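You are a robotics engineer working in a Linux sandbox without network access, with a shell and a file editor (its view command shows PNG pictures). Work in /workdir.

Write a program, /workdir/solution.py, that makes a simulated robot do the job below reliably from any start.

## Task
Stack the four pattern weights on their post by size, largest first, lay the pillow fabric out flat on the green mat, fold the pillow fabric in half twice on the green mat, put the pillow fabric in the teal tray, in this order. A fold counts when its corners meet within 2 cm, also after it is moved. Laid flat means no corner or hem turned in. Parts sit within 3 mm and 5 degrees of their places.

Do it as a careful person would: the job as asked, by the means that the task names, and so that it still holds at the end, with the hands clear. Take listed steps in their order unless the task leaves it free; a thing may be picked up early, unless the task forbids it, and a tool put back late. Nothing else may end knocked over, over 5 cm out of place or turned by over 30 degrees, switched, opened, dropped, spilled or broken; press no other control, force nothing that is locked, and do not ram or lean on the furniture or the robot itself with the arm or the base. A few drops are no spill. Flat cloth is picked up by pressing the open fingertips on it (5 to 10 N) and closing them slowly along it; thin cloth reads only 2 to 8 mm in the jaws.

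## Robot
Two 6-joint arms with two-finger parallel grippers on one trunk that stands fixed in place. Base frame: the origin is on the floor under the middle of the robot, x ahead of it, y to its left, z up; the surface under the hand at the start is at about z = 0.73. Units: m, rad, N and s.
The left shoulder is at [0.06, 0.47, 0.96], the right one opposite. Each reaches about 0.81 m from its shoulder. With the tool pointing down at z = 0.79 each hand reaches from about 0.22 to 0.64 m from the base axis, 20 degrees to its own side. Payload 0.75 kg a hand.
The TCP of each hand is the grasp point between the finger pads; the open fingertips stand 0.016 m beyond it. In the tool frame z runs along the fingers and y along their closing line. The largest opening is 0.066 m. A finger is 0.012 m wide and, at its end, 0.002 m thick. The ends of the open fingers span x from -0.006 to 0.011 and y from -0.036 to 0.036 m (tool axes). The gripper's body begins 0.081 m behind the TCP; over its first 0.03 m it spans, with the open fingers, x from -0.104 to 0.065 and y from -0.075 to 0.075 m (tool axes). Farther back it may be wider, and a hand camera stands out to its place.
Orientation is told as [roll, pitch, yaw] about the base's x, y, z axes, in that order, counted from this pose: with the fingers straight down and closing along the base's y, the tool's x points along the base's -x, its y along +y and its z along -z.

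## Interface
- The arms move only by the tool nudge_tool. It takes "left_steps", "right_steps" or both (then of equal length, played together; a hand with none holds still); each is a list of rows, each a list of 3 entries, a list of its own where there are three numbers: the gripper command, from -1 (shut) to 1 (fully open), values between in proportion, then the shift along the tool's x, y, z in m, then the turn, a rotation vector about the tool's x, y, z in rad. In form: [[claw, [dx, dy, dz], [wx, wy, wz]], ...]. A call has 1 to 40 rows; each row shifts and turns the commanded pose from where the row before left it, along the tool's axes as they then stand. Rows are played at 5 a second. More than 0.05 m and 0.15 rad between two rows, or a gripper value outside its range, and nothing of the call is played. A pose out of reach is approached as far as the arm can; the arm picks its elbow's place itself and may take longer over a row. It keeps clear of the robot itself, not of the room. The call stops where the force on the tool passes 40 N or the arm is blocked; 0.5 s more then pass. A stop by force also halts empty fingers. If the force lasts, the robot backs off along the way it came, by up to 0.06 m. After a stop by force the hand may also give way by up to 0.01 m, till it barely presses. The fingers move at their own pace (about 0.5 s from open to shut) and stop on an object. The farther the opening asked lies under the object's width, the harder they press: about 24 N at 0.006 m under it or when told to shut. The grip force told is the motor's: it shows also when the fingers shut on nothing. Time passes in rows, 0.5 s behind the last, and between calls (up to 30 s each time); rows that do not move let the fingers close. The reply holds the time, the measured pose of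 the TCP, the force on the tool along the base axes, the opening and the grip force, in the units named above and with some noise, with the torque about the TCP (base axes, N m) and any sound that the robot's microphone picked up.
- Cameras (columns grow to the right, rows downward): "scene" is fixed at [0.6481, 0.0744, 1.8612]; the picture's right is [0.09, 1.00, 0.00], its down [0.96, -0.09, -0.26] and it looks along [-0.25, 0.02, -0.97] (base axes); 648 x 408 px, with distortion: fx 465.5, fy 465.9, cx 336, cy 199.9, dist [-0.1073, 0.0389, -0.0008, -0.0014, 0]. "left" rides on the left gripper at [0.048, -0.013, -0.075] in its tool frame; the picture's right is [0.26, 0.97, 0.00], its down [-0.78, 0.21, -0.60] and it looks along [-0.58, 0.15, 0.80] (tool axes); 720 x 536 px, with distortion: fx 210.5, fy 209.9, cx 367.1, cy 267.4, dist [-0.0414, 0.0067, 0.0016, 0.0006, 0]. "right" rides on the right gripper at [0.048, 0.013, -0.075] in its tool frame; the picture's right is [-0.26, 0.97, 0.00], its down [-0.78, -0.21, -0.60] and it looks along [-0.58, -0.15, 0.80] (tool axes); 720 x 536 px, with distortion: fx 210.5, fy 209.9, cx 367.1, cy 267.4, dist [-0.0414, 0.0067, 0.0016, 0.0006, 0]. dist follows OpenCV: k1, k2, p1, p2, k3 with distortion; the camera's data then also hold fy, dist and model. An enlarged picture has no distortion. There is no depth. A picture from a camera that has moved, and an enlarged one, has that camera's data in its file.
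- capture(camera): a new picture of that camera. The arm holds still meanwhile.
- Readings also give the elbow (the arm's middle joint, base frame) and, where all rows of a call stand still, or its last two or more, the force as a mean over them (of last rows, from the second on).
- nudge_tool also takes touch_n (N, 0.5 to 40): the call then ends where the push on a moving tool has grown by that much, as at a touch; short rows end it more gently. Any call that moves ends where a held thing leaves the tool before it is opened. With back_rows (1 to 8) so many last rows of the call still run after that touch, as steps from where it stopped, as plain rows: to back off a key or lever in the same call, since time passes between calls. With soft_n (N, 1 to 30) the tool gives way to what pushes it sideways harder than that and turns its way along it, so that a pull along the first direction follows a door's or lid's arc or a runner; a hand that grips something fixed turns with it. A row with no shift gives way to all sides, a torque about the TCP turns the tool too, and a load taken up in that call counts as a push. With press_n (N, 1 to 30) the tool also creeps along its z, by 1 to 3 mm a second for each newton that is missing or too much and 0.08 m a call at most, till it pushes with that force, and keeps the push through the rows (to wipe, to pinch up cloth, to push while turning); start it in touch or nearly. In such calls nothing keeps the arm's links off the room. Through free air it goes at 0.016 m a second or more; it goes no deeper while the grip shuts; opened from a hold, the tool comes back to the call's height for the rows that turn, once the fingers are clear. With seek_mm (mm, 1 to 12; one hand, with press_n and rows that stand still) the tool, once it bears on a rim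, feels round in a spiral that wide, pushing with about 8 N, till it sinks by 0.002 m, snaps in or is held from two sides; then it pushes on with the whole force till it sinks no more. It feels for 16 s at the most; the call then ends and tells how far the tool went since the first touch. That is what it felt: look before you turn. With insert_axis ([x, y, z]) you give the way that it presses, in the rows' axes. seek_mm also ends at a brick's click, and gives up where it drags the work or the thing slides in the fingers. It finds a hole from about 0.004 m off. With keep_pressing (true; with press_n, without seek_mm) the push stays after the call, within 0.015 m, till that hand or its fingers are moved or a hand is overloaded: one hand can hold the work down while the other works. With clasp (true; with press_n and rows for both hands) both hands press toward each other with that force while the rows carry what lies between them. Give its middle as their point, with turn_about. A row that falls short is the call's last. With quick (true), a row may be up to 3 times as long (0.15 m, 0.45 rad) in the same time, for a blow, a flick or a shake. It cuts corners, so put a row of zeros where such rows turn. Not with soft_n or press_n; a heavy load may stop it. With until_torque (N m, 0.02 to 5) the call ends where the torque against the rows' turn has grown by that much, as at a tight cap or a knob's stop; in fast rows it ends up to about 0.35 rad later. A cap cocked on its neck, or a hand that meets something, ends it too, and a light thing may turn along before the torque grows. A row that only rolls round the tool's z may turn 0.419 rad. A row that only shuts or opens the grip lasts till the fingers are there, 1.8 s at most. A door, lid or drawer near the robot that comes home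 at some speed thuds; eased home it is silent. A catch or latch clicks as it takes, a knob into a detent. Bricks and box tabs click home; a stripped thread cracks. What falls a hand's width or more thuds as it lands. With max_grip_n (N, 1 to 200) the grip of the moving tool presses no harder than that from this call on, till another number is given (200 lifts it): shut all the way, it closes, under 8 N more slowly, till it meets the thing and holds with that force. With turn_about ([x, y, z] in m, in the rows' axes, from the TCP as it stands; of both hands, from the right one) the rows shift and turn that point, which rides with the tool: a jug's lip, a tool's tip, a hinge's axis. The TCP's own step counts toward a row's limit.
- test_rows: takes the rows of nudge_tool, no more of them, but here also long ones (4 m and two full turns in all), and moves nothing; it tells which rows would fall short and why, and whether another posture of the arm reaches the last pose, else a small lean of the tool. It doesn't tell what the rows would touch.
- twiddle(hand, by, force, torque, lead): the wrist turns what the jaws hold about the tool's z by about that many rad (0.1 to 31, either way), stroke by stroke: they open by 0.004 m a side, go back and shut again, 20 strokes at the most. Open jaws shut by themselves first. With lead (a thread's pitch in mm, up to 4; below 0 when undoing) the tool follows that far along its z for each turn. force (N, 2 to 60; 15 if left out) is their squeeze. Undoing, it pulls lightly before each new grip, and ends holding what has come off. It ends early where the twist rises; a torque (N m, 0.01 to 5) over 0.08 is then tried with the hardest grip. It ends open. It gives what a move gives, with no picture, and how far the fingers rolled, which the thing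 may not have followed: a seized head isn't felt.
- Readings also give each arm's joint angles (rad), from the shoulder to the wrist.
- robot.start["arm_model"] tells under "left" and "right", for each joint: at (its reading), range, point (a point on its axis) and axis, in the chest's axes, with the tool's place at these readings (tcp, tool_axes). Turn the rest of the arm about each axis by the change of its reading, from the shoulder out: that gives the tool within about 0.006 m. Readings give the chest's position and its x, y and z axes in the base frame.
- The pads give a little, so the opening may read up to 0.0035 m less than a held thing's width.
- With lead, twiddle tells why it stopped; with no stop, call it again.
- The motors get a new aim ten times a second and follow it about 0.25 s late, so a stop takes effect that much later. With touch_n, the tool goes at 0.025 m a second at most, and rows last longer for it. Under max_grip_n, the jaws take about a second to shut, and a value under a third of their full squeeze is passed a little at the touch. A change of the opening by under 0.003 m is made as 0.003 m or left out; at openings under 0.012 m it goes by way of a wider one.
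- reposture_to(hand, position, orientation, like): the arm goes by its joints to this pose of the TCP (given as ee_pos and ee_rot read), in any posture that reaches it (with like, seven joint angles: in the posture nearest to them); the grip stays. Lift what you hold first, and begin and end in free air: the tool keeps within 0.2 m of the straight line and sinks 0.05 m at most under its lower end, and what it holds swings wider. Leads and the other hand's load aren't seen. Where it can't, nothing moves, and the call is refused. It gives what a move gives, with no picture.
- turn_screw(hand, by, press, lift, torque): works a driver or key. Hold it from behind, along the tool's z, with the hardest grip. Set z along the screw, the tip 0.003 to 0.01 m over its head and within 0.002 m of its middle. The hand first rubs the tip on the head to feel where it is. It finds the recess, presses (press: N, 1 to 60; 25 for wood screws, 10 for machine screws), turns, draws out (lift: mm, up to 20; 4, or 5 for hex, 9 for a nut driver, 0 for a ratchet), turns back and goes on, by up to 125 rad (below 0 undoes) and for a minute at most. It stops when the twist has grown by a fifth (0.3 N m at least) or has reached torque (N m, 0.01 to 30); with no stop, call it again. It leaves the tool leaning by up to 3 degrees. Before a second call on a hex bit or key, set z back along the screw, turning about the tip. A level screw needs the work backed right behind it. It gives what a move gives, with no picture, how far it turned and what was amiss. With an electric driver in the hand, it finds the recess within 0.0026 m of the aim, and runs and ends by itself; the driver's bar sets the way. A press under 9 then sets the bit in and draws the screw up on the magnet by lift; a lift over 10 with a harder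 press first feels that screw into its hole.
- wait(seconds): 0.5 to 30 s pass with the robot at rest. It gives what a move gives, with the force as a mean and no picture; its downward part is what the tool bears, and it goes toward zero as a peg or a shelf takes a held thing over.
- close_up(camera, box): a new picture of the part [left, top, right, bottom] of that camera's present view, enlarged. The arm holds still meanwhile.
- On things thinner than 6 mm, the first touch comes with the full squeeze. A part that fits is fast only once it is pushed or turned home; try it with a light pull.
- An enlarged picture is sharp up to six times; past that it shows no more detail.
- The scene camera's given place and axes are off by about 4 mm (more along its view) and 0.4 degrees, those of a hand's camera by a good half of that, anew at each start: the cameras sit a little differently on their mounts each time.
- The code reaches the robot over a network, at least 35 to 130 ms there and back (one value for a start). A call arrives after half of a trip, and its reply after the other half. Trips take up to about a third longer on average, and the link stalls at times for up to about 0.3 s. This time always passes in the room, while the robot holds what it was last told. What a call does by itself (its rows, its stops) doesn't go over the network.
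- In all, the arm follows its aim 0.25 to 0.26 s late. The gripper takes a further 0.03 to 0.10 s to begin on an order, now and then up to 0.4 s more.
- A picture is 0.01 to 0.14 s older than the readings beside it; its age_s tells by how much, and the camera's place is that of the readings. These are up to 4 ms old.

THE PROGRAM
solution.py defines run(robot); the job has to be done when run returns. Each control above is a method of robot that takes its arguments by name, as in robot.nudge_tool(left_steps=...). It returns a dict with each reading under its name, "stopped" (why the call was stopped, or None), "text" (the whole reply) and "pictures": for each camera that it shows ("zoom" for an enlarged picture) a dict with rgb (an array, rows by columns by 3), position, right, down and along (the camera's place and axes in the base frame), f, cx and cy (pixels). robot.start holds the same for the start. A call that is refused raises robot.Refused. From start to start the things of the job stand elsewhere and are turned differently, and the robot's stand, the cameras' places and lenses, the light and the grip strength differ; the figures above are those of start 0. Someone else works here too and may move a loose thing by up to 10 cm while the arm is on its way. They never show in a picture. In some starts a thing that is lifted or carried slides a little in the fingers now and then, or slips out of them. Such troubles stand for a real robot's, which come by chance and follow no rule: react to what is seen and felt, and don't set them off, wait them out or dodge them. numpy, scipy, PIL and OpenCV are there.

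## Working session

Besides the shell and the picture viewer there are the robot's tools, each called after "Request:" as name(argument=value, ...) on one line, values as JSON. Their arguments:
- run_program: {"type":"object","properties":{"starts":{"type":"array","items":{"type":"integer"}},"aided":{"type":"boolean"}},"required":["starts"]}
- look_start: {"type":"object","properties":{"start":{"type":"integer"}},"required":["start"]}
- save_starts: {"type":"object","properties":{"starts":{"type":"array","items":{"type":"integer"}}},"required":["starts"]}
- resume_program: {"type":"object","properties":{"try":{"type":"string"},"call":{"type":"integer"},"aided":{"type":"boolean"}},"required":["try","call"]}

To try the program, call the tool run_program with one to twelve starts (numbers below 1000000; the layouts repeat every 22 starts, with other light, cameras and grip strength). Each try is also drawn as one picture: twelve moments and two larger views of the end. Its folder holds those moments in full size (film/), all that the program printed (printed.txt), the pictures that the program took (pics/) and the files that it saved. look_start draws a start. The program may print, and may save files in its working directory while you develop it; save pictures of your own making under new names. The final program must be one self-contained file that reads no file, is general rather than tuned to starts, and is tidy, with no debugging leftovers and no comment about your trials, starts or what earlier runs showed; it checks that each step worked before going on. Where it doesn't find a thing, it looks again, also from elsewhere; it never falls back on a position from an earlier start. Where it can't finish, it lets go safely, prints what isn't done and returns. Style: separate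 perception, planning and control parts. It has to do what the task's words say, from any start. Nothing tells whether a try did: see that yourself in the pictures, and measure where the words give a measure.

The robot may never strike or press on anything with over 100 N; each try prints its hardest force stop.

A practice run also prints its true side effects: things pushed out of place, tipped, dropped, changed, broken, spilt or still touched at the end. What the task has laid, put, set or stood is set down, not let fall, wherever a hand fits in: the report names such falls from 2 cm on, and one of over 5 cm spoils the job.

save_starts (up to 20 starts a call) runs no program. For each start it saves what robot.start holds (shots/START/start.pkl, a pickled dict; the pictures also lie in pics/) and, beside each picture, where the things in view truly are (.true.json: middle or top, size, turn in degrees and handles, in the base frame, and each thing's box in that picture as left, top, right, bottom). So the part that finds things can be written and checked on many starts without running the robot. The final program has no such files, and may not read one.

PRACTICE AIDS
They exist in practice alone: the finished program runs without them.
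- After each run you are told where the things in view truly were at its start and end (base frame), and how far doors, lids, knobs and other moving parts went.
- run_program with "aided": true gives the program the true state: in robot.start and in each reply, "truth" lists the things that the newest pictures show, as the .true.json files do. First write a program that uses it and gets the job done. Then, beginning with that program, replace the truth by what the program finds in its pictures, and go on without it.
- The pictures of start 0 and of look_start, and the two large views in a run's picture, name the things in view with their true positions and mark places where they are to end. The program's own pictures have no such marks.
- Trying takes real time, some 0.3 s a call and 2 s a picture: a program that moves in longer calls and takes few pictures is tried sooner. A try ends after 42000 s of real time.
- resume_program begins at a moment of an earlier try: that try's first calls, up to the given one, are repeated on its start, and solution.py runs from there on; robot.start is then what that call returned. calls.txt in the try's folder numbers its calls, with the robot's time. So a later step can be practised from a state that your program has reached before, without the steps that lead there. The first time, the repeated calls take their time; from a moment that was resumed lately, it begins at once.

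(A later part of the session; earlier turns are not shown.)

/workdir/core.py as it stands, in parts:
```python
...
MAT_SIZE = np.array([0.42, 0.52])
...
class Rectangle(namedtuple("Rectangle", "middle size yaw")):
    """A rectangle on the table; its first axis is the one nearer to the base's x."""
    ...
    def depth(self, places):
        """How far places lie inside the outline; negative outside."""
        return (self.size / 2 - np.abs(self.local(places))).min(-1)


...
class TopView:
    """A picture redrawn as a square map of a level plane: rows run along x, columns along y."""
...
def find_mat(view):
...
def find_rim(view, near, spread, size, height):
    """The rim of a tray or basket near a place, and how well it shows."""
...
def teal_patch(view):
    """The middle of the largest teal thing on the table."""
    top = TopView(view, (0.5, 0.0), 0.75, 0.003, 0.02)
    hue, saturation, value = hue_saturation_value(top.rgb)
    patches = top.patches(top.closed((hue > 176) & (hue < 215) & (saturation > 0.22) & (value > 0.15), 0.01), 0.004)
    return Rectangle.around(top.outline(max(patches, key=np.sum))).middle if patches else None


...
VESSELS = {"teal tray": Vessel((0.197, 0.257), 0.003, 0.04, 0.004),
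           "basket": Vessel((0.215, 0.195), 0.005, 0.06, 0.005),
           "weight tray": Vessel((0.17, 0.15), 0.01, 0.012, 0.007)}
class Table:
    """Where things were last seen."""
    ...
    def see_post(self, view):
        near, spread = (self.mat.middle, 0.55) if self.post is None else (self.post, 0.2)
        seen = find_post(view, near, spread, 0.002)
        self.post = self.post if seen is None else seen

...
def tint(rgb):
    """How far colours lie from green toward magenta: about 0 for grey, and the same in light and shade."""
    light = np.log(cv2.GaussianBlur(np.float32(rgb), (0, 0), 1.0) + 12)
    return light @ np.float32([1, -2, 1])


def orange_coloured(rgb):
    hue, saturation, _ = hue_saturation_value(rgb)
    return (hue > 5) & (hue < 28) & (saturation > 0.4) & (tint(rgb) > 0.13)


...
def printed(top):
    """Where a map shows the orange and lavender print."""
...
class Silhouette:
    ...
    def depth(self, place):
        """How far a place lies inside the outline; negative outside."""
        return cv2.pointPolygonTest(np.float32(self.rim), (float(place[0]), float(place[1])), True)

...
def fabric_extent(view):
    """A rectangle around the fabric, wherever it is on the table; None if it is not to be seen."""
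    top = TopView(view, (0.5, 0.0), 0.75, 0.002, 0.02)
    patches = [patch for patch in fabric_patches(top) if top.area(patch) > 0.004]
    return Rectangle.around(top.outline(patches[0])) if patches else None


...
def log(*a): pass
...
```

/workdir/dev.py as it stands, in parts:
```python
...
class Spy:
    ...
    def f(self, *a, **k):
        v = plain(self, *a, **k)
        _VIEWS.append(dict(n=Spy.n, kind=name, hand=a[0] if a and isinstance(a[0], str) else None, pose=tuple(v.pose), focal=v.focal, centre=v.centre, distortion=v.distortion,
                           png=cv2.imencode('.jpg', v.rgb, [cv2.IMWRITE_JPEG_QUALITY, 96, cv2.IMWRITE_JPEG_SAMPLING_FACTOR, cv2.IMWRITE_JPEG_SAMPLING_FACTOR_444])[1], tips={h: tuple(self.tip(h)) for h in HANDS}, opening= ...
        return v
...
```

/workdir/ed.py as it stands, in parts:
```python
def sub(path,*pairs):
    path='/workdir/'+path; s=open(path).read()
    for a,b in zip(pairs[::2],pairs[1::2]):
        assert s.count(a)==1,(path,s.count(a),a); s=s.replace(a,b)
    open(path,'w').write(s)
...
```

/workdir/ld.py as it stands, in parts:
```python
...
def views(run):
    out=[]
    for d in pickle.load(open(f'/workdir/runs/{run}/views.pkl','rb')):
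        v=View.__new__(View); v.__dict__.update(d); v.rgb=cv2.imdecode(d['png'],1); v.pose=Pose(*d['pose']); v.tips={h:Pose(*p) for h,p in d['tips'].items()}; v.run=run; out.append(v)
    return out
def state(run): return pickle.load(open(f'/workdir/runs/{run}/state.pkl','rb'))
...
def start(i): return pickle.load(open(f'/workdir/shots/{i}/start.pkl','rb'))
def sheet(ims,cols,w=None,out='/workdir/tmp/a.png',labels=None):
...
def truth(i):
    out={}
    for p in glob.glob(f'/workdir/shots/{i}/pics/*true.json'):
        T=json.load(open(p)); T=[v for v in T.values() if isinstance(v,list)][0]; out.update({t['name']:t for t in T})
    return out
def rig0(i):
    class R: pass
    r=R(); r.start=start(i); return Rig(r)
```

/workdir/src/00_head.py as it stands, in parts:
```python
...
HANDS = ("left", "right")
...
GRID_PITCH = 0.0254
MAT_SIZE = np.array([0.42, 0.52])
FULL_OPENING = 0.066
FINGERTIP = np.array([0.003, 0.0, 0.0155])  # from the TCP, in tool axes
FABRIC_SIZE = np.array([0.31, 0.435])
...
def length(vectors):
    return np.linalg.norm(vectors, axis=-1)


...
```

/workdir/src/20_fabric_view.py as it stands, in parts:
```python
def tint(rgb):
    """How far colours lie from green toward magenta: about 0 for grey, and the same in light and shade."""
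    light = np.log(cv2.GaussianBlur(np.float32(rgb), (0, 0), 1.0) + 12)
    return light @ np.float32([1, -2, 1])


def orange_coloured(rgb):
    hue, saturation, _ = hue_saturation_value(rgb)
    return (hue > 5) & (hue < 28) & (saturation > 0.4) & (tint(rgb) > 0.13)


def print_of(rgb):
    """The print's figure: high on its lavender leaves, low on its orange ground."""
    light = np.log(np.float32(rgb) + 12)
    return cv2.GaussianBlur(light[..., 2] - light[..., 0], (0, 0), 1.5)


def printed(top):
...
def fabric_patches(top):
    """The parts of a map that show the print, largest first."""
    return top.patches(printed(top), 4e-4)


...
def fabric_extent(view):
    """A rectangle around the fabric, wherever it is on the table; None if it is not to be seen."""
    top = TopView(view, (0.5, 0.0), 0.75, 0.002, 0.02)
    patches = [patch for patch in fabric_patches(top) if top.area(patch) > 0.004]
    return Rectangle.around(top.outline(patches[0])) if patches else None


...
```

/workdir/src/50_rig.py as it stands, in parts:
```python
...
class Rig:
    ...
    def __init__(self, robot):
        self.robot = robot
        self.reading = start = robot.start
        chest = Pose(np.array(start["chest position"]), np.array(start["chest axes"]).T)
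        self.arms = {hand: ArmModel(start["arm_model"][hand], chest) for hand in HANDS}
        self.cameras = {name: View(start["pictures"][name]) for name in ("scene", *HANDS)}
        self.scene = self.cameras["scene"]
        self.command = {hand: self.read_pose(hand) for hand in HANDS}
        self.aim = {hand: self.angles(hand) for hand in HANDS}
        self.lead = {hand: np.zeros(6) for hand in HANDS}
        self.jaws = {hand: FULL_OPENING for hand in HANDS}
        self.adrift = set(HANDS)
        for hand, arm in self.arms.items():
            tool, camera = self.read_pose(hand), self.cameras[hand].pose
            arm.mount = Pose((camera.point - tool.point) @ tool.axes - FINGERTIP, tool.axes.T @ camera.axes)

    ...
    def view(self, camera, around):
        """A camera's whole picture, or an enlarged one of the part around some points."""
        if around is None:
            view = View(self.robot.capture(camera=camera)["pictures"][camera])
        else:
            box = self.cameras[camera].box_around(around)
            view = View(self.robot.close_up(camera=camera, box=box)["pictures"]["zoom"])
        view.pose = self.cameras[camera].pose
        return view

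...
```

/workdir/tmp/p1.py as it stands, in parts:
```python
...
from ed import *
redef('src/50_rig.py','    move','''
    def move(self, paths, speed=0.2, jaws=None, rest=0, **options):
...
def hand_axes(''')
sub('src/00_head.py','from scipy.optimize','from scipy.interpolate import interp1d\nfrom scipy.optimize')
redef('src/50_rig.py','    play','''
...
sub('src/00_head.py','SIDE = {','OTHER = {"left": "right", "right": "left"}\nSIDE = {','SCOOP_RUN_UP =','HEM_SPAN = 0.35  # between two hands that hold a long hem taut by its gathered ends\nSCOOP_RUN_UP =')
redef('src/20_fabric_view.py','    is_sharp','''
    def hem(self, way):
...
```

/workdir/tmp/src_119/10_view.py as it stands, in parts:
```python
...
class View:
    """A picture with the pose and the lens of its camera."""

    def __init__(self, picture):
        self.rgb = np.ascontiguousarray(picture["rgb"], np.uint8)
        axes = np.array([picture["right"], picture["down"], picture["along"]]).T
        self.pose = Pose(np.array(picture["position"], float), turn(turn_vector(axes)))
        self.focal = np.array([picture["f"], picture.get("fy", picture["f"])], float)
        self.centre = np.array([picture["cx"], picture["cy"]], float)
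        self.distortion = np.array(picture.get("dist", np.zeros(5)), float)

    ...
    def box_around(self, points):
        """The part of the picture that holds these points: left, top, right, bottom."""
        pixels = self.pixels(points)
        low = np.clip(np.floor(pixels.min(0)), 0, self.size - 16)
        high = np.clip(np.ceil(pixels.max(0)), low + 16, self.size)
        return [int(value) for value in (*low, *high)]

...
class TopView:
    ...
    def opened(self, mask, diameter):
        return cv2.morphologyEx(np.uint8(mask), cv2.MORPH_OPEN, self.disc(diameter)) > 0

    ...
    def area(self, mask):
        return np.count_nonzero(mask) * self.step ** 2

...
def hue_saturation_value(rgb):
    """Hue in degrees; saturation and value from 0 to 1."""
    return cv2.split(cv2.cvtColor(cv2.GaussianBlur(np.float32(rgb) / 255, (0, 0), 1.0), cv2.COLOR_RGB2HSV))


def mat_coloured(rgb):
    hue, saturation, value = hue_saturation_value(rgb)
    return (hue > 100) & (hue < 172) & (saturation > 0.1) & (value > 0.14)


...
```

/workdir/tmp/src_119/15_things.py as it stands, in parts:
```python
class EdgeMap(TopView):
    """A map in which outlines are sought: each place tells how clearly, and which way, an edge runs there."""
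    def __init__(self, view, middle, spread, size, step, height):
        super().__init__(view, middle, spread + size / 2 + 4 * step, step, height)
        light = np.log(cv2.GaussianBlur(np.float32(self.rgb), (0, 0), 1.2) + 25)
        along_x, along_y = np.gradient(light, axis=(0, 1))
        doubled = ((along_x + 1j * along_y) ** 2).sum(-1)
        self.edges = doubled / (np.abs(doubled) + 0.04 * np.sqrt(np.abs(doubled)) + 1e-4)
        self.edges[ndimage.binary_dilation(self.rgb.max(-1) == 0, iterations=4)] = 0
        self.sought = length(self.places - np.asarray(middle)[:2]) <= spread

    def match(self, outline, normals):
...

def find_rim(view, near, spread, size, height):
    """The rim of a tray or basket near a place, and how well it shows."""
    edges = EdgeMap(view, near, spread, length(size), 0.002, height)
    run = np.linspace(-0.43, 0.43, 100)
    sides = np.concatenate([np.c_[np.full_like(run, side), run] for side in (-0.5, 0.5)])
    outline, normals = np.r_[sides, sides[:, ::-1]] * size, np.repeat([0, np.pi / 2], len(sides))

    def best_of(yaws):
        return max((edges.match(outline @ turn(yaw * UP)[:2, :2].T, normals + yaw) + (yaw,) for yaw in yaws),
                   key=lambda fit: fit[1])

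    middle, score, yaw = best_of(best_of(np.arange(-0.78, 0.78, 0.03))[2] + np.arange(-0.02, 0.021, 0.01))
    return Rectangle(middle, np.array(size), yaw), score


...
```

```bash
cd /workdir && cat > tmp/cs.py <<'E'
import sys; sys.path.insert(0,'/workdir')
from ld import *
S=list(range(22))+list(range(100,160)); rows={c:[] for c in ('scene','left','right')}
for i in S:
    r=rig0(i); T=truth(i); m=Rectangle(np.array(T['green mat']['top'][:2]),MAT_SIZE,0.)
    for c in rows:
        v=r.cameras[c]; t=TopView(v,m.middle,0.5,0.004); L=np.log(np.float32(t.rgb)+1); ok=t.rgb.max(-1)>0
        g=ok&(m.depth(t.places)>0.04)&(tint(t.rgb)<-0.15)
        w=ok&(t.places[...,0]>m.middle[0]+0.1)&(t.places[...,0]<m.middle[0]+0.2)&(t.places[...,1]<m.middle[1]-0.32)&(t.places[...,1]>-0.5)
        M=np.median(t.rgb[g],0) if g.sum()>50 else np.full(3,np.nan); W=np.median(t.rgb[w],0) if w.sum()>50 else np.full(3,np.nan)
        h=cv2.cvtColor(np.float32([[M,W]])/255,cv2.COLOR_RGB2HSV)[0]
        rows[c].append(np.r_[i,M,W,h[0],h[1],np.log(M+12)@[1,-2,1],np.log(M+12)@[1,0,-1],np.log(W+12)@[1,-2,1],np.log(W+12)@[1,0,-1]])
np.set_printoptions(precision=2)
for c in rows:
    A=np.array(rows[c]); print(c); 
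    for q in (0,5,50,95,100): print(q,np.nanpercentile(A[:,1:],q,axis=0))
    print('extreme hue',A[np.argsort(A[:,7])][[0,1,2,-3,-2,-1]][:,[0,7]].ravel())
E
python3 tmp/cs.py
```

```text
scene
0 [ 48.    72.    59.   144.   122.    89.   100.8    0.21   0.28  28.71   0.21   0.56  -0.54  -0.33  -0.16   0.22]
5 [ 61.    88.    73.05 162.05 138.1  103.67 132.57   0.23   0.35  31.06   0.25   0.64  -0.51  -0.29  -0.14   0.26]
50 [ 77.   107.    92.   195.   168.5  130.   151.07   0.29   0.42  35.58   0.34   0.76  -0.42  -0.17  -0.1    0.38]
95 [ 91.   123.95 106.95 225.   190.   150.   167.27   0.35   0.49  39.53   0.42   0.88  -0.37  -0.05  -0.04   0.5 ]
100 [ 93.   127.   114.   233.   199.   164.   172.94   0.37   0.5   44.08   0.5    0.91  -0.36   0.09  -0.03   0.63]
extreme hue [132.   100.8    9.   120.   127.   125.45 158.   168.39 148.   171.89 113.   172.94]
left
0 [ 65.   102.    83.    36.    35.    33.   128.     0.27   0.4    0.     0.     0.14  -0.63  -0.44  -0.11  -0.17]
5 [ 68.05 108.05  88.15  40.    38.    36.   140.9    0.31   0.42   0.     0.01   0.16  -0.62  -0.36  -0.04  -0.07]
50 [ 81.   133.   112.    59.5   58.    58.   152.25   0.37   0.52  34.37   0.05   0.24  -0.58  -0.24   0.01   0.03]
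95 [109.95 167.95 141.85  99.75  96.85  92.9  164.14   0.41   0.66 300.     0.18   0.39  -0.51  -0.14   0.06   0.14]
100 [121.   180.   151.   244.   223.   186.   169.47   0.44   0.71 340.     0.38   0.96  -0.5   -0.05   0.08   0.44]
extreme hue [  9.   128.    11.   132.31 122.   140.49 113.   168.   102.   168.81 151.   169.47]
right
0 [ 65.   102.    84.    43.    38.    33.   132.94   0.28   0.4   15.     0.07   0.17  -0.62  -0.35  -0.23   0.06]
5 [ 68.05 107.    88.    62.32  59.45  53.1  140.93   0.31   0.42  24.71   0.18   0.24  -0.61  -0.33  -0.18   0.19]
50 [ 84.   130.   109.   222.5  196.   150.   152.55   0.36   0.51  37.33   0.32   0.87  -0.54  -0.23  -0.12   0.37]
95 [109.95 163.95 139.75 254.   244.9  195.23 163.52   0.39   0.64  53.26   0.45   1.    -0.48  -0.13   0.03   0.55]
100 [134.   185.   149.   255.   254.   219.   166.55   0.41   0.73  58.91   0.5    1.    -0.46  -0.07   0.06   0.61]
extreme hue [119.   132.94   9.   135.38 122.   136.36   6.   164.15 126.   165.96 102.   166.55]
```

```bash
cd /workdir && cat > tmp/m30.py <<'E'
import sys; sys.path.insert(0,'/workdir')
from ld import *
V=[v for v in views('133_start30') if v.kind=='scene_view' and 192<=v.n<=195]
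ims=[]
for v in V:
    t=TopView(v,(0.5,0.1),0.5,0.002,0.02); ims+= [t.rgb,printed(t),orange_coloured(t.rgb)]
sheet(ims[-6:],3)
E
python3 tmp/m30.py; grep -E "^\[19[2-9] " runs/133_start30/log.txt | cut -c1-200
```

```text
[193 282s 1230r] post [ 0.5645 -0.3535] 0.8 ('off', [-1.5, 1.5], 0.772)
[193 282s 1231r] teal tray [0.4039 0.3715] 0.86 ('off', [-0.1, -0.5], 0.75)
[193 282s 1231r] basket [0.6538 0.3152] 0.63 ('off', [-0.2, -2.8], 0.76)
[193 282s 1231r] weight tray [ 0.3796 -0.3919] 0.81 ('off', [-1.4, 0.1], 0.736)
[195 282s 1234r]    fabric [[0.515, -0.102, 0.742], [0.53, -0.085, 0.731], [0.544, -0.087, 0.731], [0.54, -0.09, 0.739]] open 0.28 top 0.77 {}
[195 282s 1234r]    seen 0.0527 Rectangle(middle=array([1.2236, 0.0268]), size=array([0.1072, 0.5718]), yaw=np.float64(-0.0008370315306119046))
[195 282s 1234r] NOTE FOLD[34,[-17,-11,12],[-2,6,1],[12,4,1],[8,1,9]]
[195 282s 1234r] NOTE size [-48,354] 1.563
[195 282s 1234r] NOTE MISHAP the fabric's corners do not meet
[197 284s 1236r] post [ 0.5646 -0.3535] 0.8 ('off', [-1.4, 1.5], 0.772)
[197 284s 1236r] teal tray [0.4039 0.3716] 0.86 ('off', [-0.1, -0.4], 0.75)
[197 284s 1237r] basket [0.6539 0.3151] 0.63 ('off', [-0.1, -2.9], 0.76)
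[197 284s 1237r] weight tray [ 0.3796 -0.392 ] 0.81 ('off', [-1.4, 0.0], 0.736)
[199 284s 1239r]    fabric [[0.515, -0.102, 0.742], [0.53, -0.085, 0.731], [0.544, -0.087, 0.731], [0.54, -0.09, 0.739]] open 0.28 top 0.77 {}
[199 284s 1239r]    seen 0.0542 Rectangle(middle=array([1.2238, 0.0268]), size=array([0.1077, 0.5717]), yaw=np.float64(-0.0022453111150458056))
[199 284s 1241r] NOTE MISHAP a tip of the fabric is out of reach
```

View /workdir/tmp/a.png

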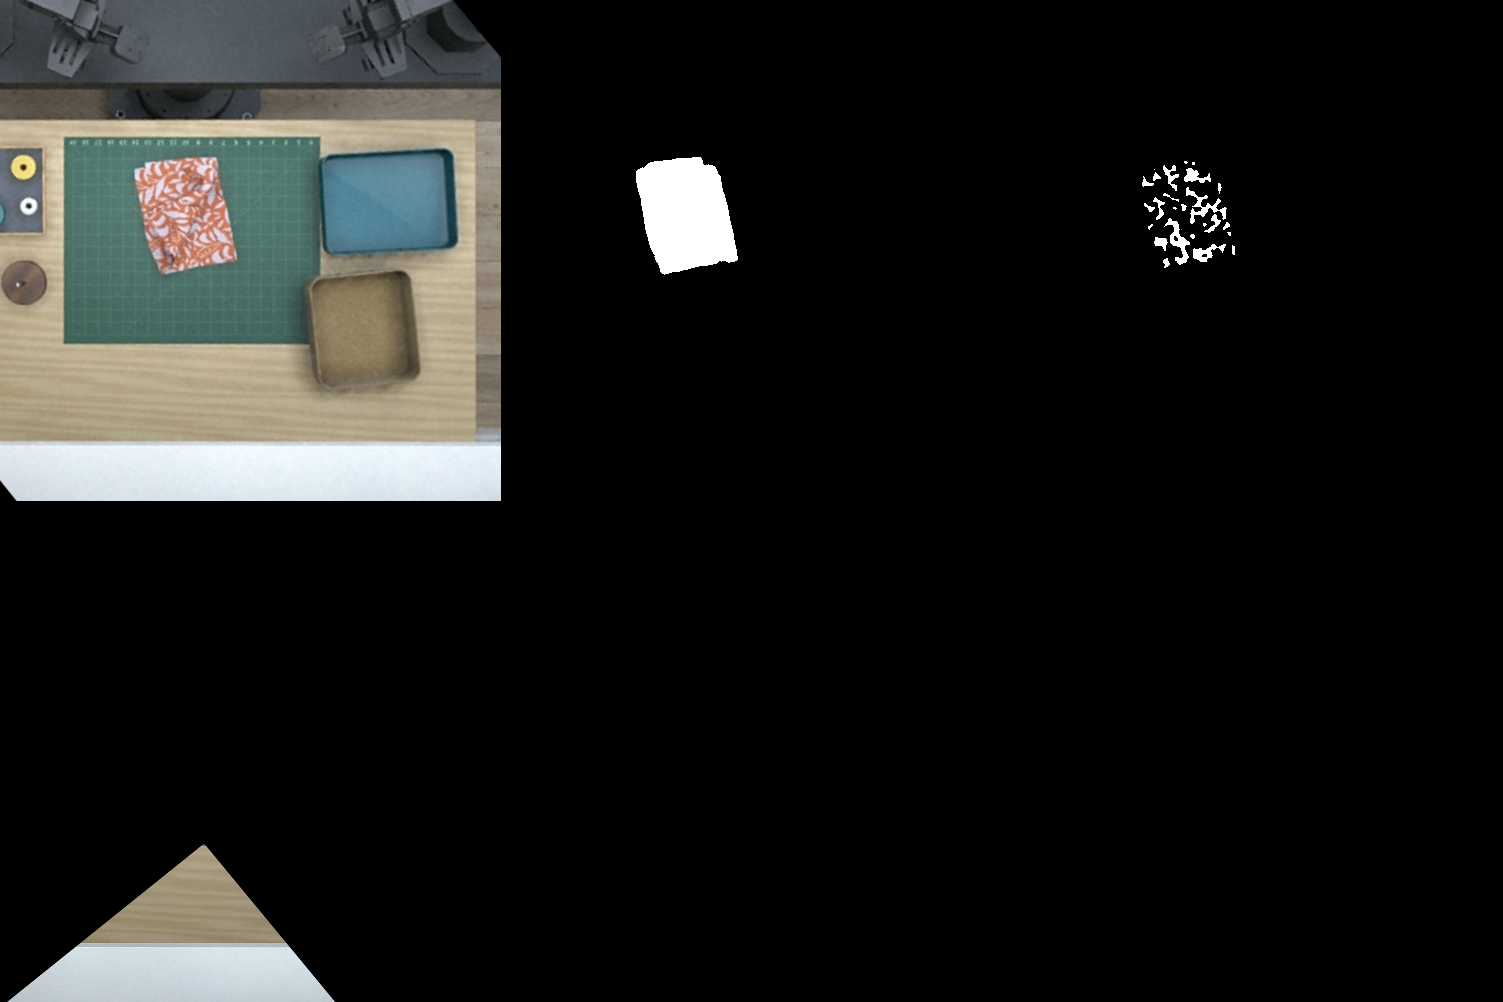

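```bash
cd /workdir && cat > tmp/bk.py <<'E'
import sys; sys.path.insert(0,'/workdir')
from ld import *
ims=[];lab=[]
for s in (22,24,25,30):
    r=f'133_start{s}'; K=state(r)['keep']; V=views(r); T={}
    for v in V[:30]: T.update(v.truth)
    b=np.array(T['remnant basket']['centre'][:2])+K['off'][:2]; out=[]
    for v in V:
        if v.hand=='left' and v.n<36:
            rim,sc=find_rim(v,b+[-0.04,0],0.1,VESSELS['basket'].rim_size,0.06); out.append((v.n,round(sc,2),np.round(1000*(rim.middle-b)).astype(int).tolist()))
            if s==24: ims.append(v.rgb[::-1,::-1]); lab.append(v.n)
    print(s,out)
sheet(ims,4,480,labels=lab)
E
python3 tmp/bk.py; cat src/30_arm.py | sed -n 1,140p | grep -nE "def |^class" 
```

```text
22 [(7, 0.59, [-5, 14]), (10, 0.26, [51, 11]), (13, 0.6, [-8, -12]), (16, 0.23, [-53, -71]), (19, 0.33, [24, -74]), (22, 0.3, [-32, -3]), (25, 0.36, [-112, -69]), (28, 0.11, [-119, -46]), (31, 0.0, [-53, 87]), (34, 0.28, [-7, -1])]
24 [(7, 0.34, [-137, 3]), (10, 0.31, [21, -37]), (13, 0.3, [21, -5]), (16, 0.22, [0, 23]), (19, 0.17, [-6, -95]), (22, 0.28, [-92, 56]), (25, 0.47, [-59, 67]), (28, 0.31, [-124, 15]), (31, 0.12, [-35, 29]), (34, 0.34, [-110, 4])]
25 [(7, 0.44, [-43, -43]), (10, 0.27, [-59, -40]), (13, 0.58, [-3, -6]), (16, 0.25, [24, -76]), (19, 0.28, [-4, -2]), (22, 0.29, [-4, 5]), (25, 0.37, [-110, -66]), (28, 0.11, [-122, -57]), (31, 0.0, [-49, 85]), (34, 0.23, [-84, -85])]
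30 [(7, 0.38, [-25, -12]), (10, 0.29, [-99, -59]), (13, 0.36, [-3, -74]), (16, 0.31, [-1, -25]), (19, 0.46, [0, -27]), (22, 0.43, [0, -25]), (25, 0.29, [-67, 93]), (28, 0.33, [-7, -11]), (31, 0.19, [-68, -98]), (34, 0.44, [-61, -33])]
3:class ArmModel:
13:    def __init__(self, told, chest):
27:    def chain(self, angles):
37:    def read_pose(self, angles):
40:    def tip_pose(self, angles, errors=None):
51:    def camera_pose(self, angles, errors=None):
57:    def calibrate(self, angles, camera):
61:        def misfit(scaled):
72:    def solve(self, goal, seed, forward=None, ease=0.004, bent=True):
97:    def pressing(self, pose, seed, push):
103:    def overreach(self, point, axes):
112:    def within(self, place, radius):
116:    def outward(self, place):
120:def plan_leg(arms, angles, goals, stride):
134:def hand_axes(facing, lean=0.0, toward=None):
```

View /workdir/tmp/a.png

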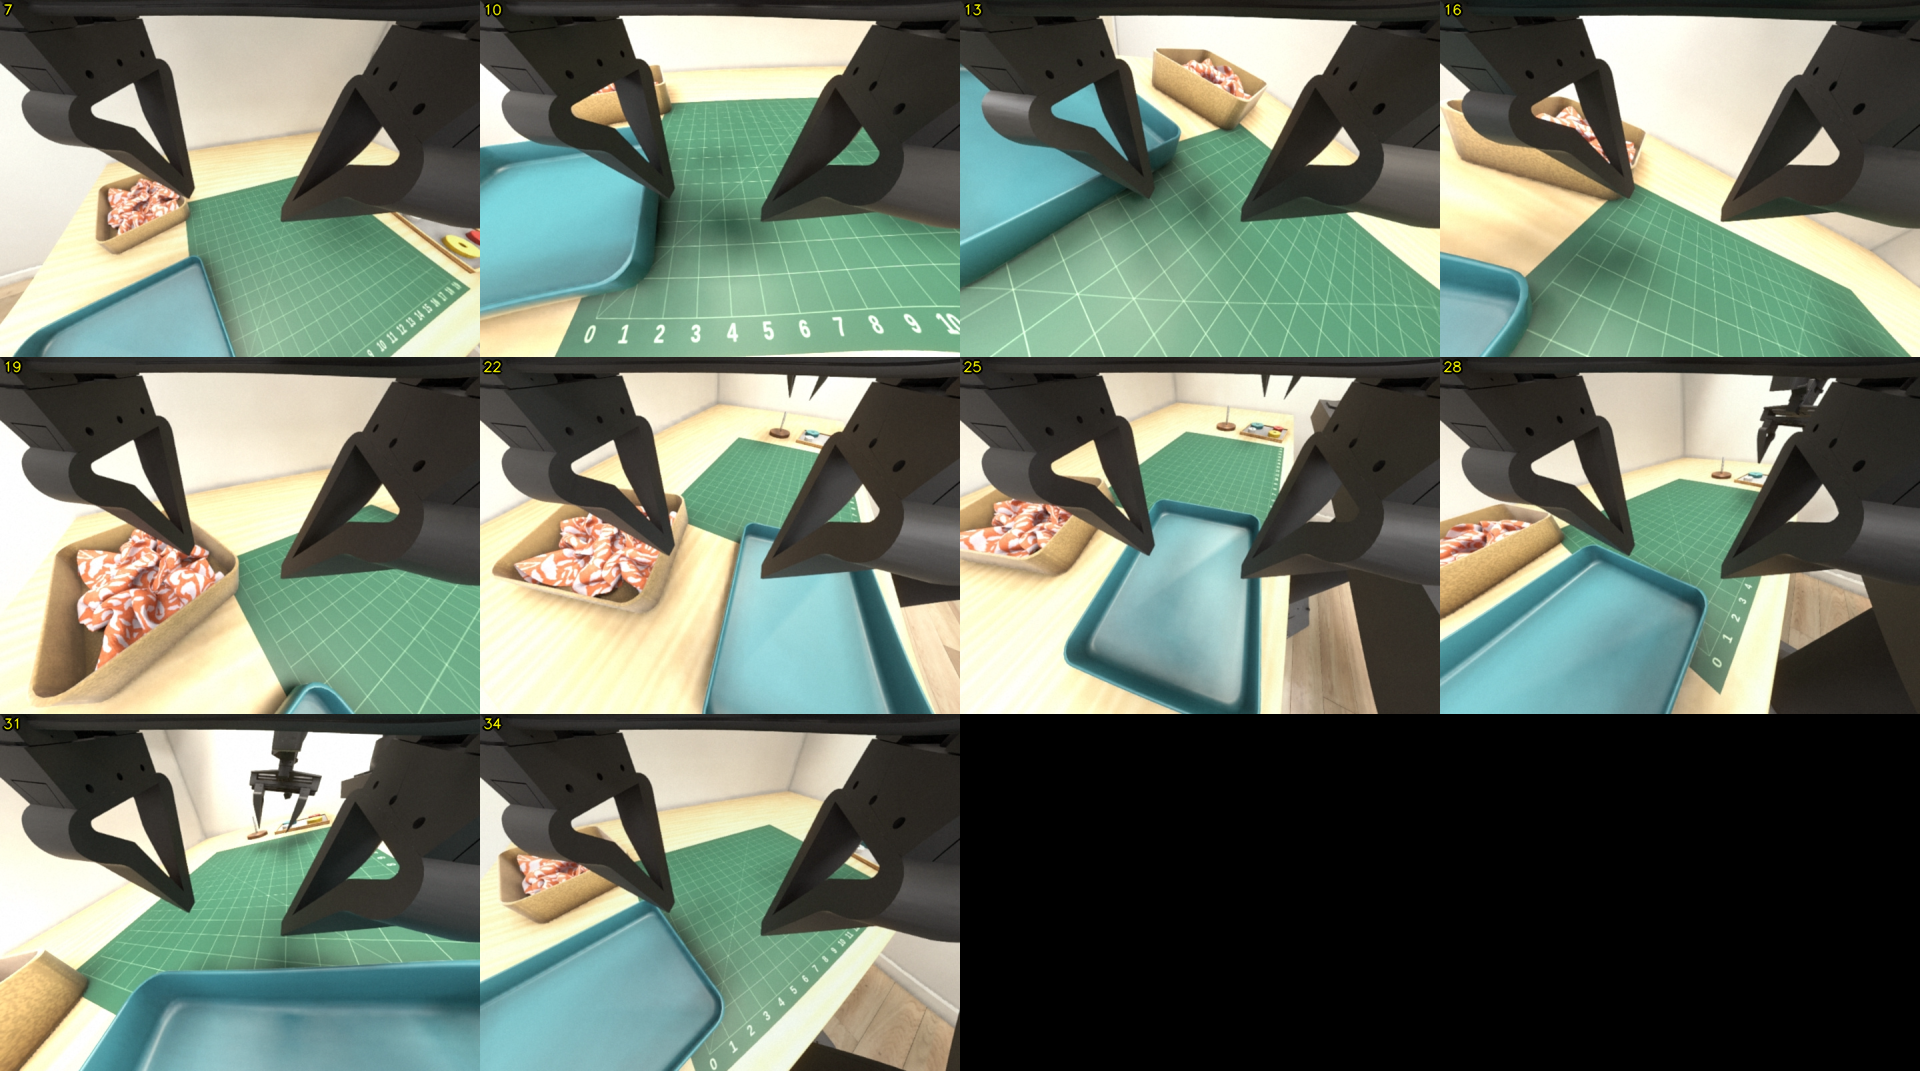

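```bash
cd /workdir && cp -r src tmp/src_133 && python3 - <<'E'
from ed import *
sub('src/10_view.py','''    def __init__(self, picture):
        self.rgb = np.ascontiguousarray(picture["rgb"], np.uint8)
''','''    def __init__(self, picture, gains=1.0):
        self.rgb = np.ascontiguousarray(np.clip(np.round(np.asarray(picture["rgb"]) * gains), 0, 255), np.uint8)
''','''def mat_coloured(rgb):
    hue, saturation, value = hue_saturation_value(rgb)
    return (hue > 100) & (hue < 172)''','''def tint(rgb):
    """How far colours lie from green toward magenta: about 0 for grey, and the same in light and shade."""
    light = np.log(cv2.GaussianBlur(np.float32(rgb), (0, 0), 1.0) + 12)
    return light @ np.float32([1, -2, 1])


def colour_gains(view):
    """The gains that take the warm or cold cast out of a camera's pictures, judging by the green mat."""
    rgb = TopView(view, WORK_AREA.middle, 0.2, 0.004).rgb
    green = np.float32(rgb[tint(rgb) < -0.25])
    warmth = np.median(np.log((green[:, 0] + 1) / (green[:, 2] + 1))) - MAT_WARMTH if len(green) > 100 else 0.0
    return np.exp(warmth * np.array([-0.5, 0.0, 0.5]))


def mat_coloured(rgb):
    hue, saturation, value = hue_saturation_value(rgb)
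    return (hue > 100) & (hue < 175)''')
sub('src/20_fabric_view.py','''def tint(rgb):
    """How far colours lie from green toward magenta: about 0 for grey, and the same in light and shade."""
    light = np.log(cv2.GaussianBlur(np.float32(rgb), (0, 0), 1.0) + 12)
    return light @ np.float32([1, -2, 1])


''','','''    top = TopView(view, (0.5, 0.0), 0.75, 0.002, 0.02)
    patches = [patch for patch in fabric_patches(top) if top.area(patch) > 0.004]
''','''    top = TopView(view, WORK_AREA.middle, 0.75, 0.002, 0.02)
    patches = [patch for patch in fabric_patches(top) if top.area(patch) > 0.004
               and WORK_AREA.depth(top.places[patch].mean(0)) > 0 and print_of(top.rgb)[patch].std() > 0.12]
''')
sub('src/00_head.py','''MAT_SIZE = np.array([0.42, 0.52])
''','''MAT_SIZE = np.array([0.42, 0.52])
MAT_WARMTH = -0.22  # the logarithm of its red over its blue, in white light
''')
s=open('src/00_head.py').read().rstrip('\n')+'''


WORK_AREA = Rectangle(np.array([0.5, 0.0]), np.array([0.66, 1.3]), 0.0)


'''
open('src/00_head.py','w').write(s)
sub('src/50_rig.py','''        self.cameras = {name: View(start["pictures"][name]) for name in ("scene", *HANDS)}
''','''        self.gains = {name: colour_gains(View(start["pictures"][name])) for name in ("scene", *HANDS)}
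        self.cameras = {name: View(start["pictures"][name], gains) for name, gains in self.gains.items()}
''','''            view = View(self.robot.capture(camera=camera)["pictures"][camera])
        else:
            box = self.cameras[camera].box_around(around)
            view = View(self.robot.close_up(camera=camera, box=box)["pictures"]["zoom"])
''','''            picture = self.robot.capture(camera=camera)["pictures"][camera]
        else:
            picture = self.robot.close_up(camera=camera, box=self.cameras[camera].box_around(around))["pictures"]["zoom"]
        view = View(picture, self.gains[camera])
''')
sub('src/15_things.py','''        self.edges[ndimage.binary_dilation(self.rgb.max(-1) == 0, iterations=4)] = 0
        self.sought = length(self.places - np.asarray(middle)[:2]) <= spread
''','''        self.ignore(self.rgb.max(-1) == 0)
        self.sought = length(self.places - np.asarray(middle)[:2]) <= spread

    def ignore(self, mask):
        self.edges[ndimage.binary_dilation(mask, iterations=4)] = 0
''','''def find_rim(view, near, spread, size, height):
    """The rim of a tray or basket near a place, and how well it shows."""
    edges = EdgeMap(view, near, spread, length(size), 0.002, height)
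''','''def find_rim(view, near, spread, size, height):
    """The rim of a tray or basket near a place, and how well it shows; the pale shelf may hide a part of it."""
    edges = EdgeMap(view, near, spread, length(size), 0.002, height)
    _, saturation, value = hue_saturation_value(edges.rgb)
    edges.ignore(edges.opened((saturation < 0.17) & (value > 0.55), 0.03))
''')
E
./mk.py; cat mk.py; sed -n 1,68p dev.py; sed -n 107,112p dev.py
```

```text
#!/usr/bin/env python3
"""mk.py [experiment.py [run call]] : build solution.py"""
import sys, glob, pickle, base64, zlib, re
src=''.join(open(f).read() for f in sorted(glob.glob('/workdir/src/*.py')))
open('/workdir/core.py','w').write(src+'\ndef log(*a): pass\ndef off_truth(*a): pass\ndef top_error(*a): pass\n')
if len(sys.argv)==1:
    out=''.join(l for l in src.splitlines(True) if not l.rstrip().endswith('#dev')).rstrip()+'\n'
else:
    out=src.replace('def run(robot)','def real_run(robot)')+open('/workdir/dev.py').read()+''.join(open(f).read() for f in sys.argv[1].split(','))
    if len(sys.argv)>2:
        D=[]
        for arg in sys.argv[2:]:
            r,n=arg.split(':'); d=pickle.load(open(f'/workdir/runs/{r}/state.pkl','rb')); n=int(n)
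            d['state']=d.pop('states')[n]; d['n']=n; d['name']=r; D.append(d)
        out+='\nSTATE=%r\n'%base64.b64encode(zlib.compress(pickle.dumps(D)))
open('/workdir/solution.py','w').write(out); compile(out,'solution.py','exec')


# ---------------------------------------------------------------- development hooks
import pickle, time, base64, zlib, traceback
np.set_printoptions(precision=4, suppress=True, linewidth=220)
_LOG = open('log.txt', 'w'); _VIEWS = []; _T0 = time.time()
def log(*a): print(f'[{Spy.n} {Spy.t:.0f}s {time.time()-_T0:.0f}r]', *a, file=_LOG, flush=True)
class Spy:
    n = 0; t = 0.; truth = {}; rig = None; states = {}
    def __init__(s, robot): s._r = robot; s.start = robot.start; s.Refused = robot.Refused; Spy.truth = {t['name']: t for t in robot.start.get('truth', [])}
    def __getattr__(s, name):
        def call(**kw):
            Spy.n += 1
            r = getattr(s._r, name)(**kw); Spy.t = r.get('t', Spy.t)
            Spy.truth.update({t['name']: t for t in r.get('truth', [])})
            extra = [l for l in r['text'].split('\n') if not l.startswith(('t:', 'left_', 'right_', 'chest', 'left joints', 'right joints', 'taken', 'stops so far')) and 'of its own' not in l]
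            if extra: log('   >>', name, extra)
            if Spy.rig is not None:
                d = {k: v for k, v in Spy.rig.__dict__.items() if k in ('command', 'aim', 'lead', 'jaws', 'reading', 'adrift')}
                if 't' in r: d['reading'] = r
                d['reading'] = {k: v for k, v in d['reading'].items() if k not in ('pictures', 'truth', 'text', 'arm_model')}
                d['command'] = {h: tuple(p) for h, p in d['command'].items()}
                Spy.states[Spy.n] = pickle.dumps(d)
            return r
        return call
def _spy_view(name):
    plain = getattr(Rig, name)
    def f(self, *a, **k):
        v = plain(self, *a, **k)
        _VIEWS.append(dict(n=Spy.n, kind=name, hand=a[0] if a and isinstance(a[0], str) else None, pose=tuple(v.pose), focal=v.focal, centre=v.centre, distortion=v.distortion,
                           png=cv2.imencode('.jpg', v.rgb, [cv2.IMWRITE_JPEG_QUALITY, 96, cv2.IMWRITE_JPEG_SAMPLING_FACTOR, cv2.IMWRITE_JPEG_SAMPLING_FACTOR_444])[1], tips={h: tuple(self.tip(h)) for h in HANDS}, opening={h: self.opening(h) for h in HANDS}, truth=dict(Spy.truth)))
        return v
    setattr(Rig, name, f)
_spy_view('hand_view'); _spy_view('scene_view')
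_plain_init = Rig.__init__
def _init(self, robot): _plain_init(self, robot); Spy.rig = self
Rig.__init__ = _init
def where(rig, *hands):
    for h in hands or HANDS:
        t, g = rig.tip(h), rig.goal(h)
        log('  ', h, t.point, 'err', (1000 * (t.point - g.point)).round(1), np.degrees(turn_vector(t.axes @ g.axes.T)).round(1), 'F', rig.reading[h + '_wrist_force'], 'o', rig.opening(h), 'q', rig.angles(h).round(2))
def fab():
    f = Spy.truth.get('pillow fabric')
    if f: log('   fabric', f['own_corners'], 'open', f['lies_open'], 'top', f['top_z'], {k: v for k, v in f.items() if k not in ('name', 'corners', 'own_corners', 'lies_open', 'top_z', 'centre')}); return np.array(f['own_corners'])
def off_truth(name, p):
    name = {0.058: 'large', 0.05: 'medium', 0.042: 'small', 0.034: 'tiny'}[name] + ' pattern weight' if not isinstance(name, str) else {'basket': 'remnant basket', 'weight tray': 'pattern weight tray'}.get(name, name)
    if name in Spy.truth and 'off' in KEEP: return 'off', (1000 * (p - KEEP['off'][:2] - Spy.truth[name]['centre'][:2])).round(1).tolist(), Spy.truth[name]['centre'][2]
KEEP = {}
def restore(robot):
    D = pickle.loads(zlib.decompress(base64.b64decode(STATE)))
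    key = lambda r: np.r_[r['t'], r['left_ee_pos'], r['right_ee_pos']]
    d = min(D, key=lambda d: np.abs(key(pickle.loads(d['state'])['reading']) - key(robot.start)).sum()); Spy.which = D.index(d) if 0 else [x is d for x in D].index(True)
    log('resumed', d['name'], d['n'], key(pickle.loads(d['state'])['reading']) - key(robot.start))
    real = robot.start; robot.start = d['start']
    for p in robot.start['pictures'].values(): p['rgb'] = np.zeros(p['rgb'], np.uint8)
    rig = Rig(robot); rig.__dict__.update(pickle.loads(d['state'])); rig.command = {h: Pose(*p) for h, p in rig.command.items()}
    for h in HANDS: rig.arms[h].errors = d['errors'][h]
    rig.scene.pose = Pose(*d['scene']); Spy.n = d['n']; KEEP.update(d['keep'])
    return rig, Rectangle(*KEEP['mat'])
def run(robot):
    spy = Spy(robot)
    try: main(spy)
    except BaseException: log(traceback.format_exc()); print(traceback.format_exc()[-600:])
    rig = Spy.rig; st = dict(spy.start); st['pictures'] = {c: {**p, 'rgb': p['rgb'].shape} for c, p in st['pictures'].items()}
    pickle.dump(dict(start=st, states=Spy.states, errors={h: rig.arms[h].errors for h in HANDS}, scene=tuple(rig.scene.pose), keep=KEEP), open('state.pkl', 'wb'))
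    pickle.dump(_VIEWS, open('views.pkl', 'wb')); log('end')
FOCALS=[465,328,323,335,377,316,358,452,301,287,336,358,420,373,321,294,409,330,454,510,494,323]
def variant(rig, starts):
def resumed(robot):
    rig,mat=restore(robot); table=Table(mat); view=rig.scene_view()
    for name,t in (('teal tray','teal tray'),('basket','remnant basket'),('weight tray','pattern weight tray')):
        table.see_vessel(view,name,np.array(Spy.truth[t]['centre'][:2]) if t in Spy.truth else np.array([.65,.33]),0.1)
    survey(rig,table); return rig,table
def polar(tag):
```

```bash
cd /workdir && cat > tmp/fs.py <<'E'
import sys; sys.path.insert(0,'/workdir')
from ld import *
from multiprocessing import Pool
def one(i):
    r=rig0(i); T=truth(i); v=r.scene
    mat=find_mat(v); t=Table(mat or Rectangle(np.array(T['green mat']['top'][:2]),MAT_SIZE,0.))
    t.see_post(v); f=fabric_extent(v); out=[]; top=TopView(v,(0.66,0.4),0.2,0.0025,0.06); im=top.rgb.copy()
    g={"teal tray": (teal_patch(v), 0.08), "basket": (f and f.middle, 0.08),"weight tray": (t.post, 0.35)}
    N={'teal tray':'teal tray','basket':'remnant basket','weight tray':'pattern weight tray'}
    for n,(near,sp) in g.items():
        if near is None: out.append((0,999)); continue
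        rim,sc=find_rim(v,near,sp,VESSELS[n].rim_size,VESSELS[n].height); q=T.get(N[n]); 
        out.append((round(sc,2),-1 if q is None else round(1000*length(rim.middle-np.array(q.get('centre',q.get('top')))[:2]))))
        if n=='basket': cv2.polylines(im,[np.int32((rim.corners-top.origin)/top.step)[:,::-1].copy()],True,(0,0,255),1)
    return i,mat is not None,out,im,[round(np.log(r.gains[c][2])*2,2) for c in r.gains],t.post is not None
R=Pool(os.cpu_count()).map(one,list(range(22))+list(range(100,160)))
for i,m,o,_,g,p in R:
    if not m or not p or min(x[0] for x in o)<0.5 or max(x[1] for x in o)>22 or 0 in g: print(i,m,p,o,g)
sheet([r[3] for r in R],12,labels=[f'{r[0]} {r[2][1][0]}' for r in R])
E
nproc; time python3 tmp/fs.py
```

```text
2
5 True True [(0.85, -1), (0, 999), (0.68, 9)] [np.float64(0.03), np.float64(-0.01), np.float64(-0.04)]
7 True True [(0.59, 9), (0, 999), (0.78, 9)] [np.float64(0.05), np.float64(-0.04), np.float64(-0.13)]
11 True True [(0.74, 8), (0.7, -1), (0.71, 10)] [np.float64(0.08), np.float64(0.16), np.float64(0.0)]
14 True True [(0.53, 9), (0, 999), (0.79, 11)] [np.float64(0.01), np.float64(-0.09), np.float64(-0.08)]
15 True True [(0.83, -1), (0, 999), (0.59, 11)] [np.float64(0.04), np.float64(-0.09), np.float64(-0.04)]
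18 True True [(0.79, -1), (0, 999), (0.81, 14)] [np.float64(-0.02), np.float64(-0.07), np.float64(-0.02)]
20 True True [(0.68, 15), (0.73, 17), (0.8, 19)] [np.float64(0.05), np.float64(-0.0), np.float64(-0.06)]
100 True True [(0.84, 8), (0, 999), (0.78, 8)] [np.float64(0.01), np.float64(-0.12), np.float64(-0.11)]
101 True True [(0.75, -1), (0, 999), (0.68, 6)] [np.float64(0.14), np.float64(0.02), np.float64(-0.02)]
103 True True [(0.85, -1), (0, 999), (0.67, 9)] [np.float64(0.09), np.float64(0.01), np.float64(0.06)]
104 True True [(0.84, 6), (0.45, -1), (0.79, 6)] [np.float64(0.04), np.float64(0.02), np.float64(0.03)]
106 True True [(0.86, -1), (0, 999), (0.72, 6)] [np.float64(0.01), np.float64(0.07), np.float64(-0.01)]
107 True True [(0.79, 14), (0, 999), (0.67, 19)] [np.float64(-0.09), np.float64(-0.05), np.float64(-0.04)]
109 True True [(0.62, 4), (0, 999), (0.78, 8)] [np.float64(0.04), np.float64(-0.07), np.float64(-0.0)]
110 True True [(0.83, -1), (0.47, -1), (0.71, 13)] [np.float64(0.07), np.float64(-0.05), np.float64(-0.03)]
113 True True [(0.44, 7), (0.62, 8), (0.7, 8)] [np.float64(-0.13), np.float64(-0.2), np.float64(-0.06)]
115 True True [(0.82, -1), (0, 999), (0.73, 9)] [np.float64(0.06), np.float64(-0.01), np.float64(0.04)]
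116 True True [(0.52, 12), (0, 999), (0.82, 5)] [np.float64(-0.04), np.float64(-0.15), np.float64(-0.14)]
119 True True [(0.63, 3), (0, 999), (0.51, 8)] [np.float64(0.08), np.float64(0.06), np.float64(0.13)]
123 True True [(0.55, 7), (0, 999), (0.69, 2)] [np.float64(0.0), np.float64(-0.01), np.float64(-0.02)]
126 True True [(0.83, 4), (0, 999), (0.5, 5)] [np.float64(-0.06), np.float64(-0.17), np.float64(-0.13)]
127 True True [(0.71, 10), (0.73, -1), (0.8, 4)] [np.float64(0.19), np.float64(-0.04), np.float64(-0.0)]
128 True True [(0.81, -1), (0, 999), (0.78, 6)] [np.float64(-0.11), np.float64(-0.1), np.float64(-0.04)]
133 True True [(0.81, 4), (0, 999), (0.71, 12)] [np.float64(0.04), np.float64(-0.09), np.float64(0.04)]
135 True True [(0.81, 9), (0.72, -1), (0.73, 16)] [np.float64(-0.0), np.float64(-0.13), np.float64(-0.07)]
137 True True [(0.63, 8), (0, 999), (0.76, 9)] [np.float64(-0.07), np.float64(-0.18), np.float64(-0.06)]
139 True True [(0.6, 39), (0, 999), (0.82, 8)] [np.float64(0.01), np.float64(-0.02), np.float64(-0.06)]
141 True True [(0.85, 7), (0.68, -1), (0.6, 7)] [np.float64(-0.0), np.float64(-0.08), np.float64(-0.03)]
145 True True [(0.74, -1), (0, 999), (0.66, 4)] [np.float64(0.11), np.float64(0.06), np.float64(0.06)]
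148 True True [(0.72, 8), (0, 999), (0.8, 11)] [np.float64(-0.15), np.float64(-0.09), np.float64(-0.13)]
151 True True [(0.58, 21), (0, 999), (0.8, 3)] [np.float64(-0.03), np.float64(-0.17), np.float64(-0.1)]
152 True True [(0.8, 3), (0.68, 1), (0.55, 16)] [np.float64(0.11), np.float64(-0.0), np.float64(0.07)]
157 True True [(0.83, -1), (0, 999), (0.79, 3)] [np.float64(0.06), np.float64(-0.09), np.float64(-0.12)]
158 True True [(0.83, 7), (0, 999), (0.79, 9)] [np.float64(-0.11), np.float64(-0.14), np.float64(-0.09)]
159 True True [(0.74, 7), (0, 999), (0.76, 11)] [np.float64(-0.01), np.float64(-0.12), np.float64(-0.04)]
real	1m33.485s
user	2m45.244s
sys	0m4.915s
```

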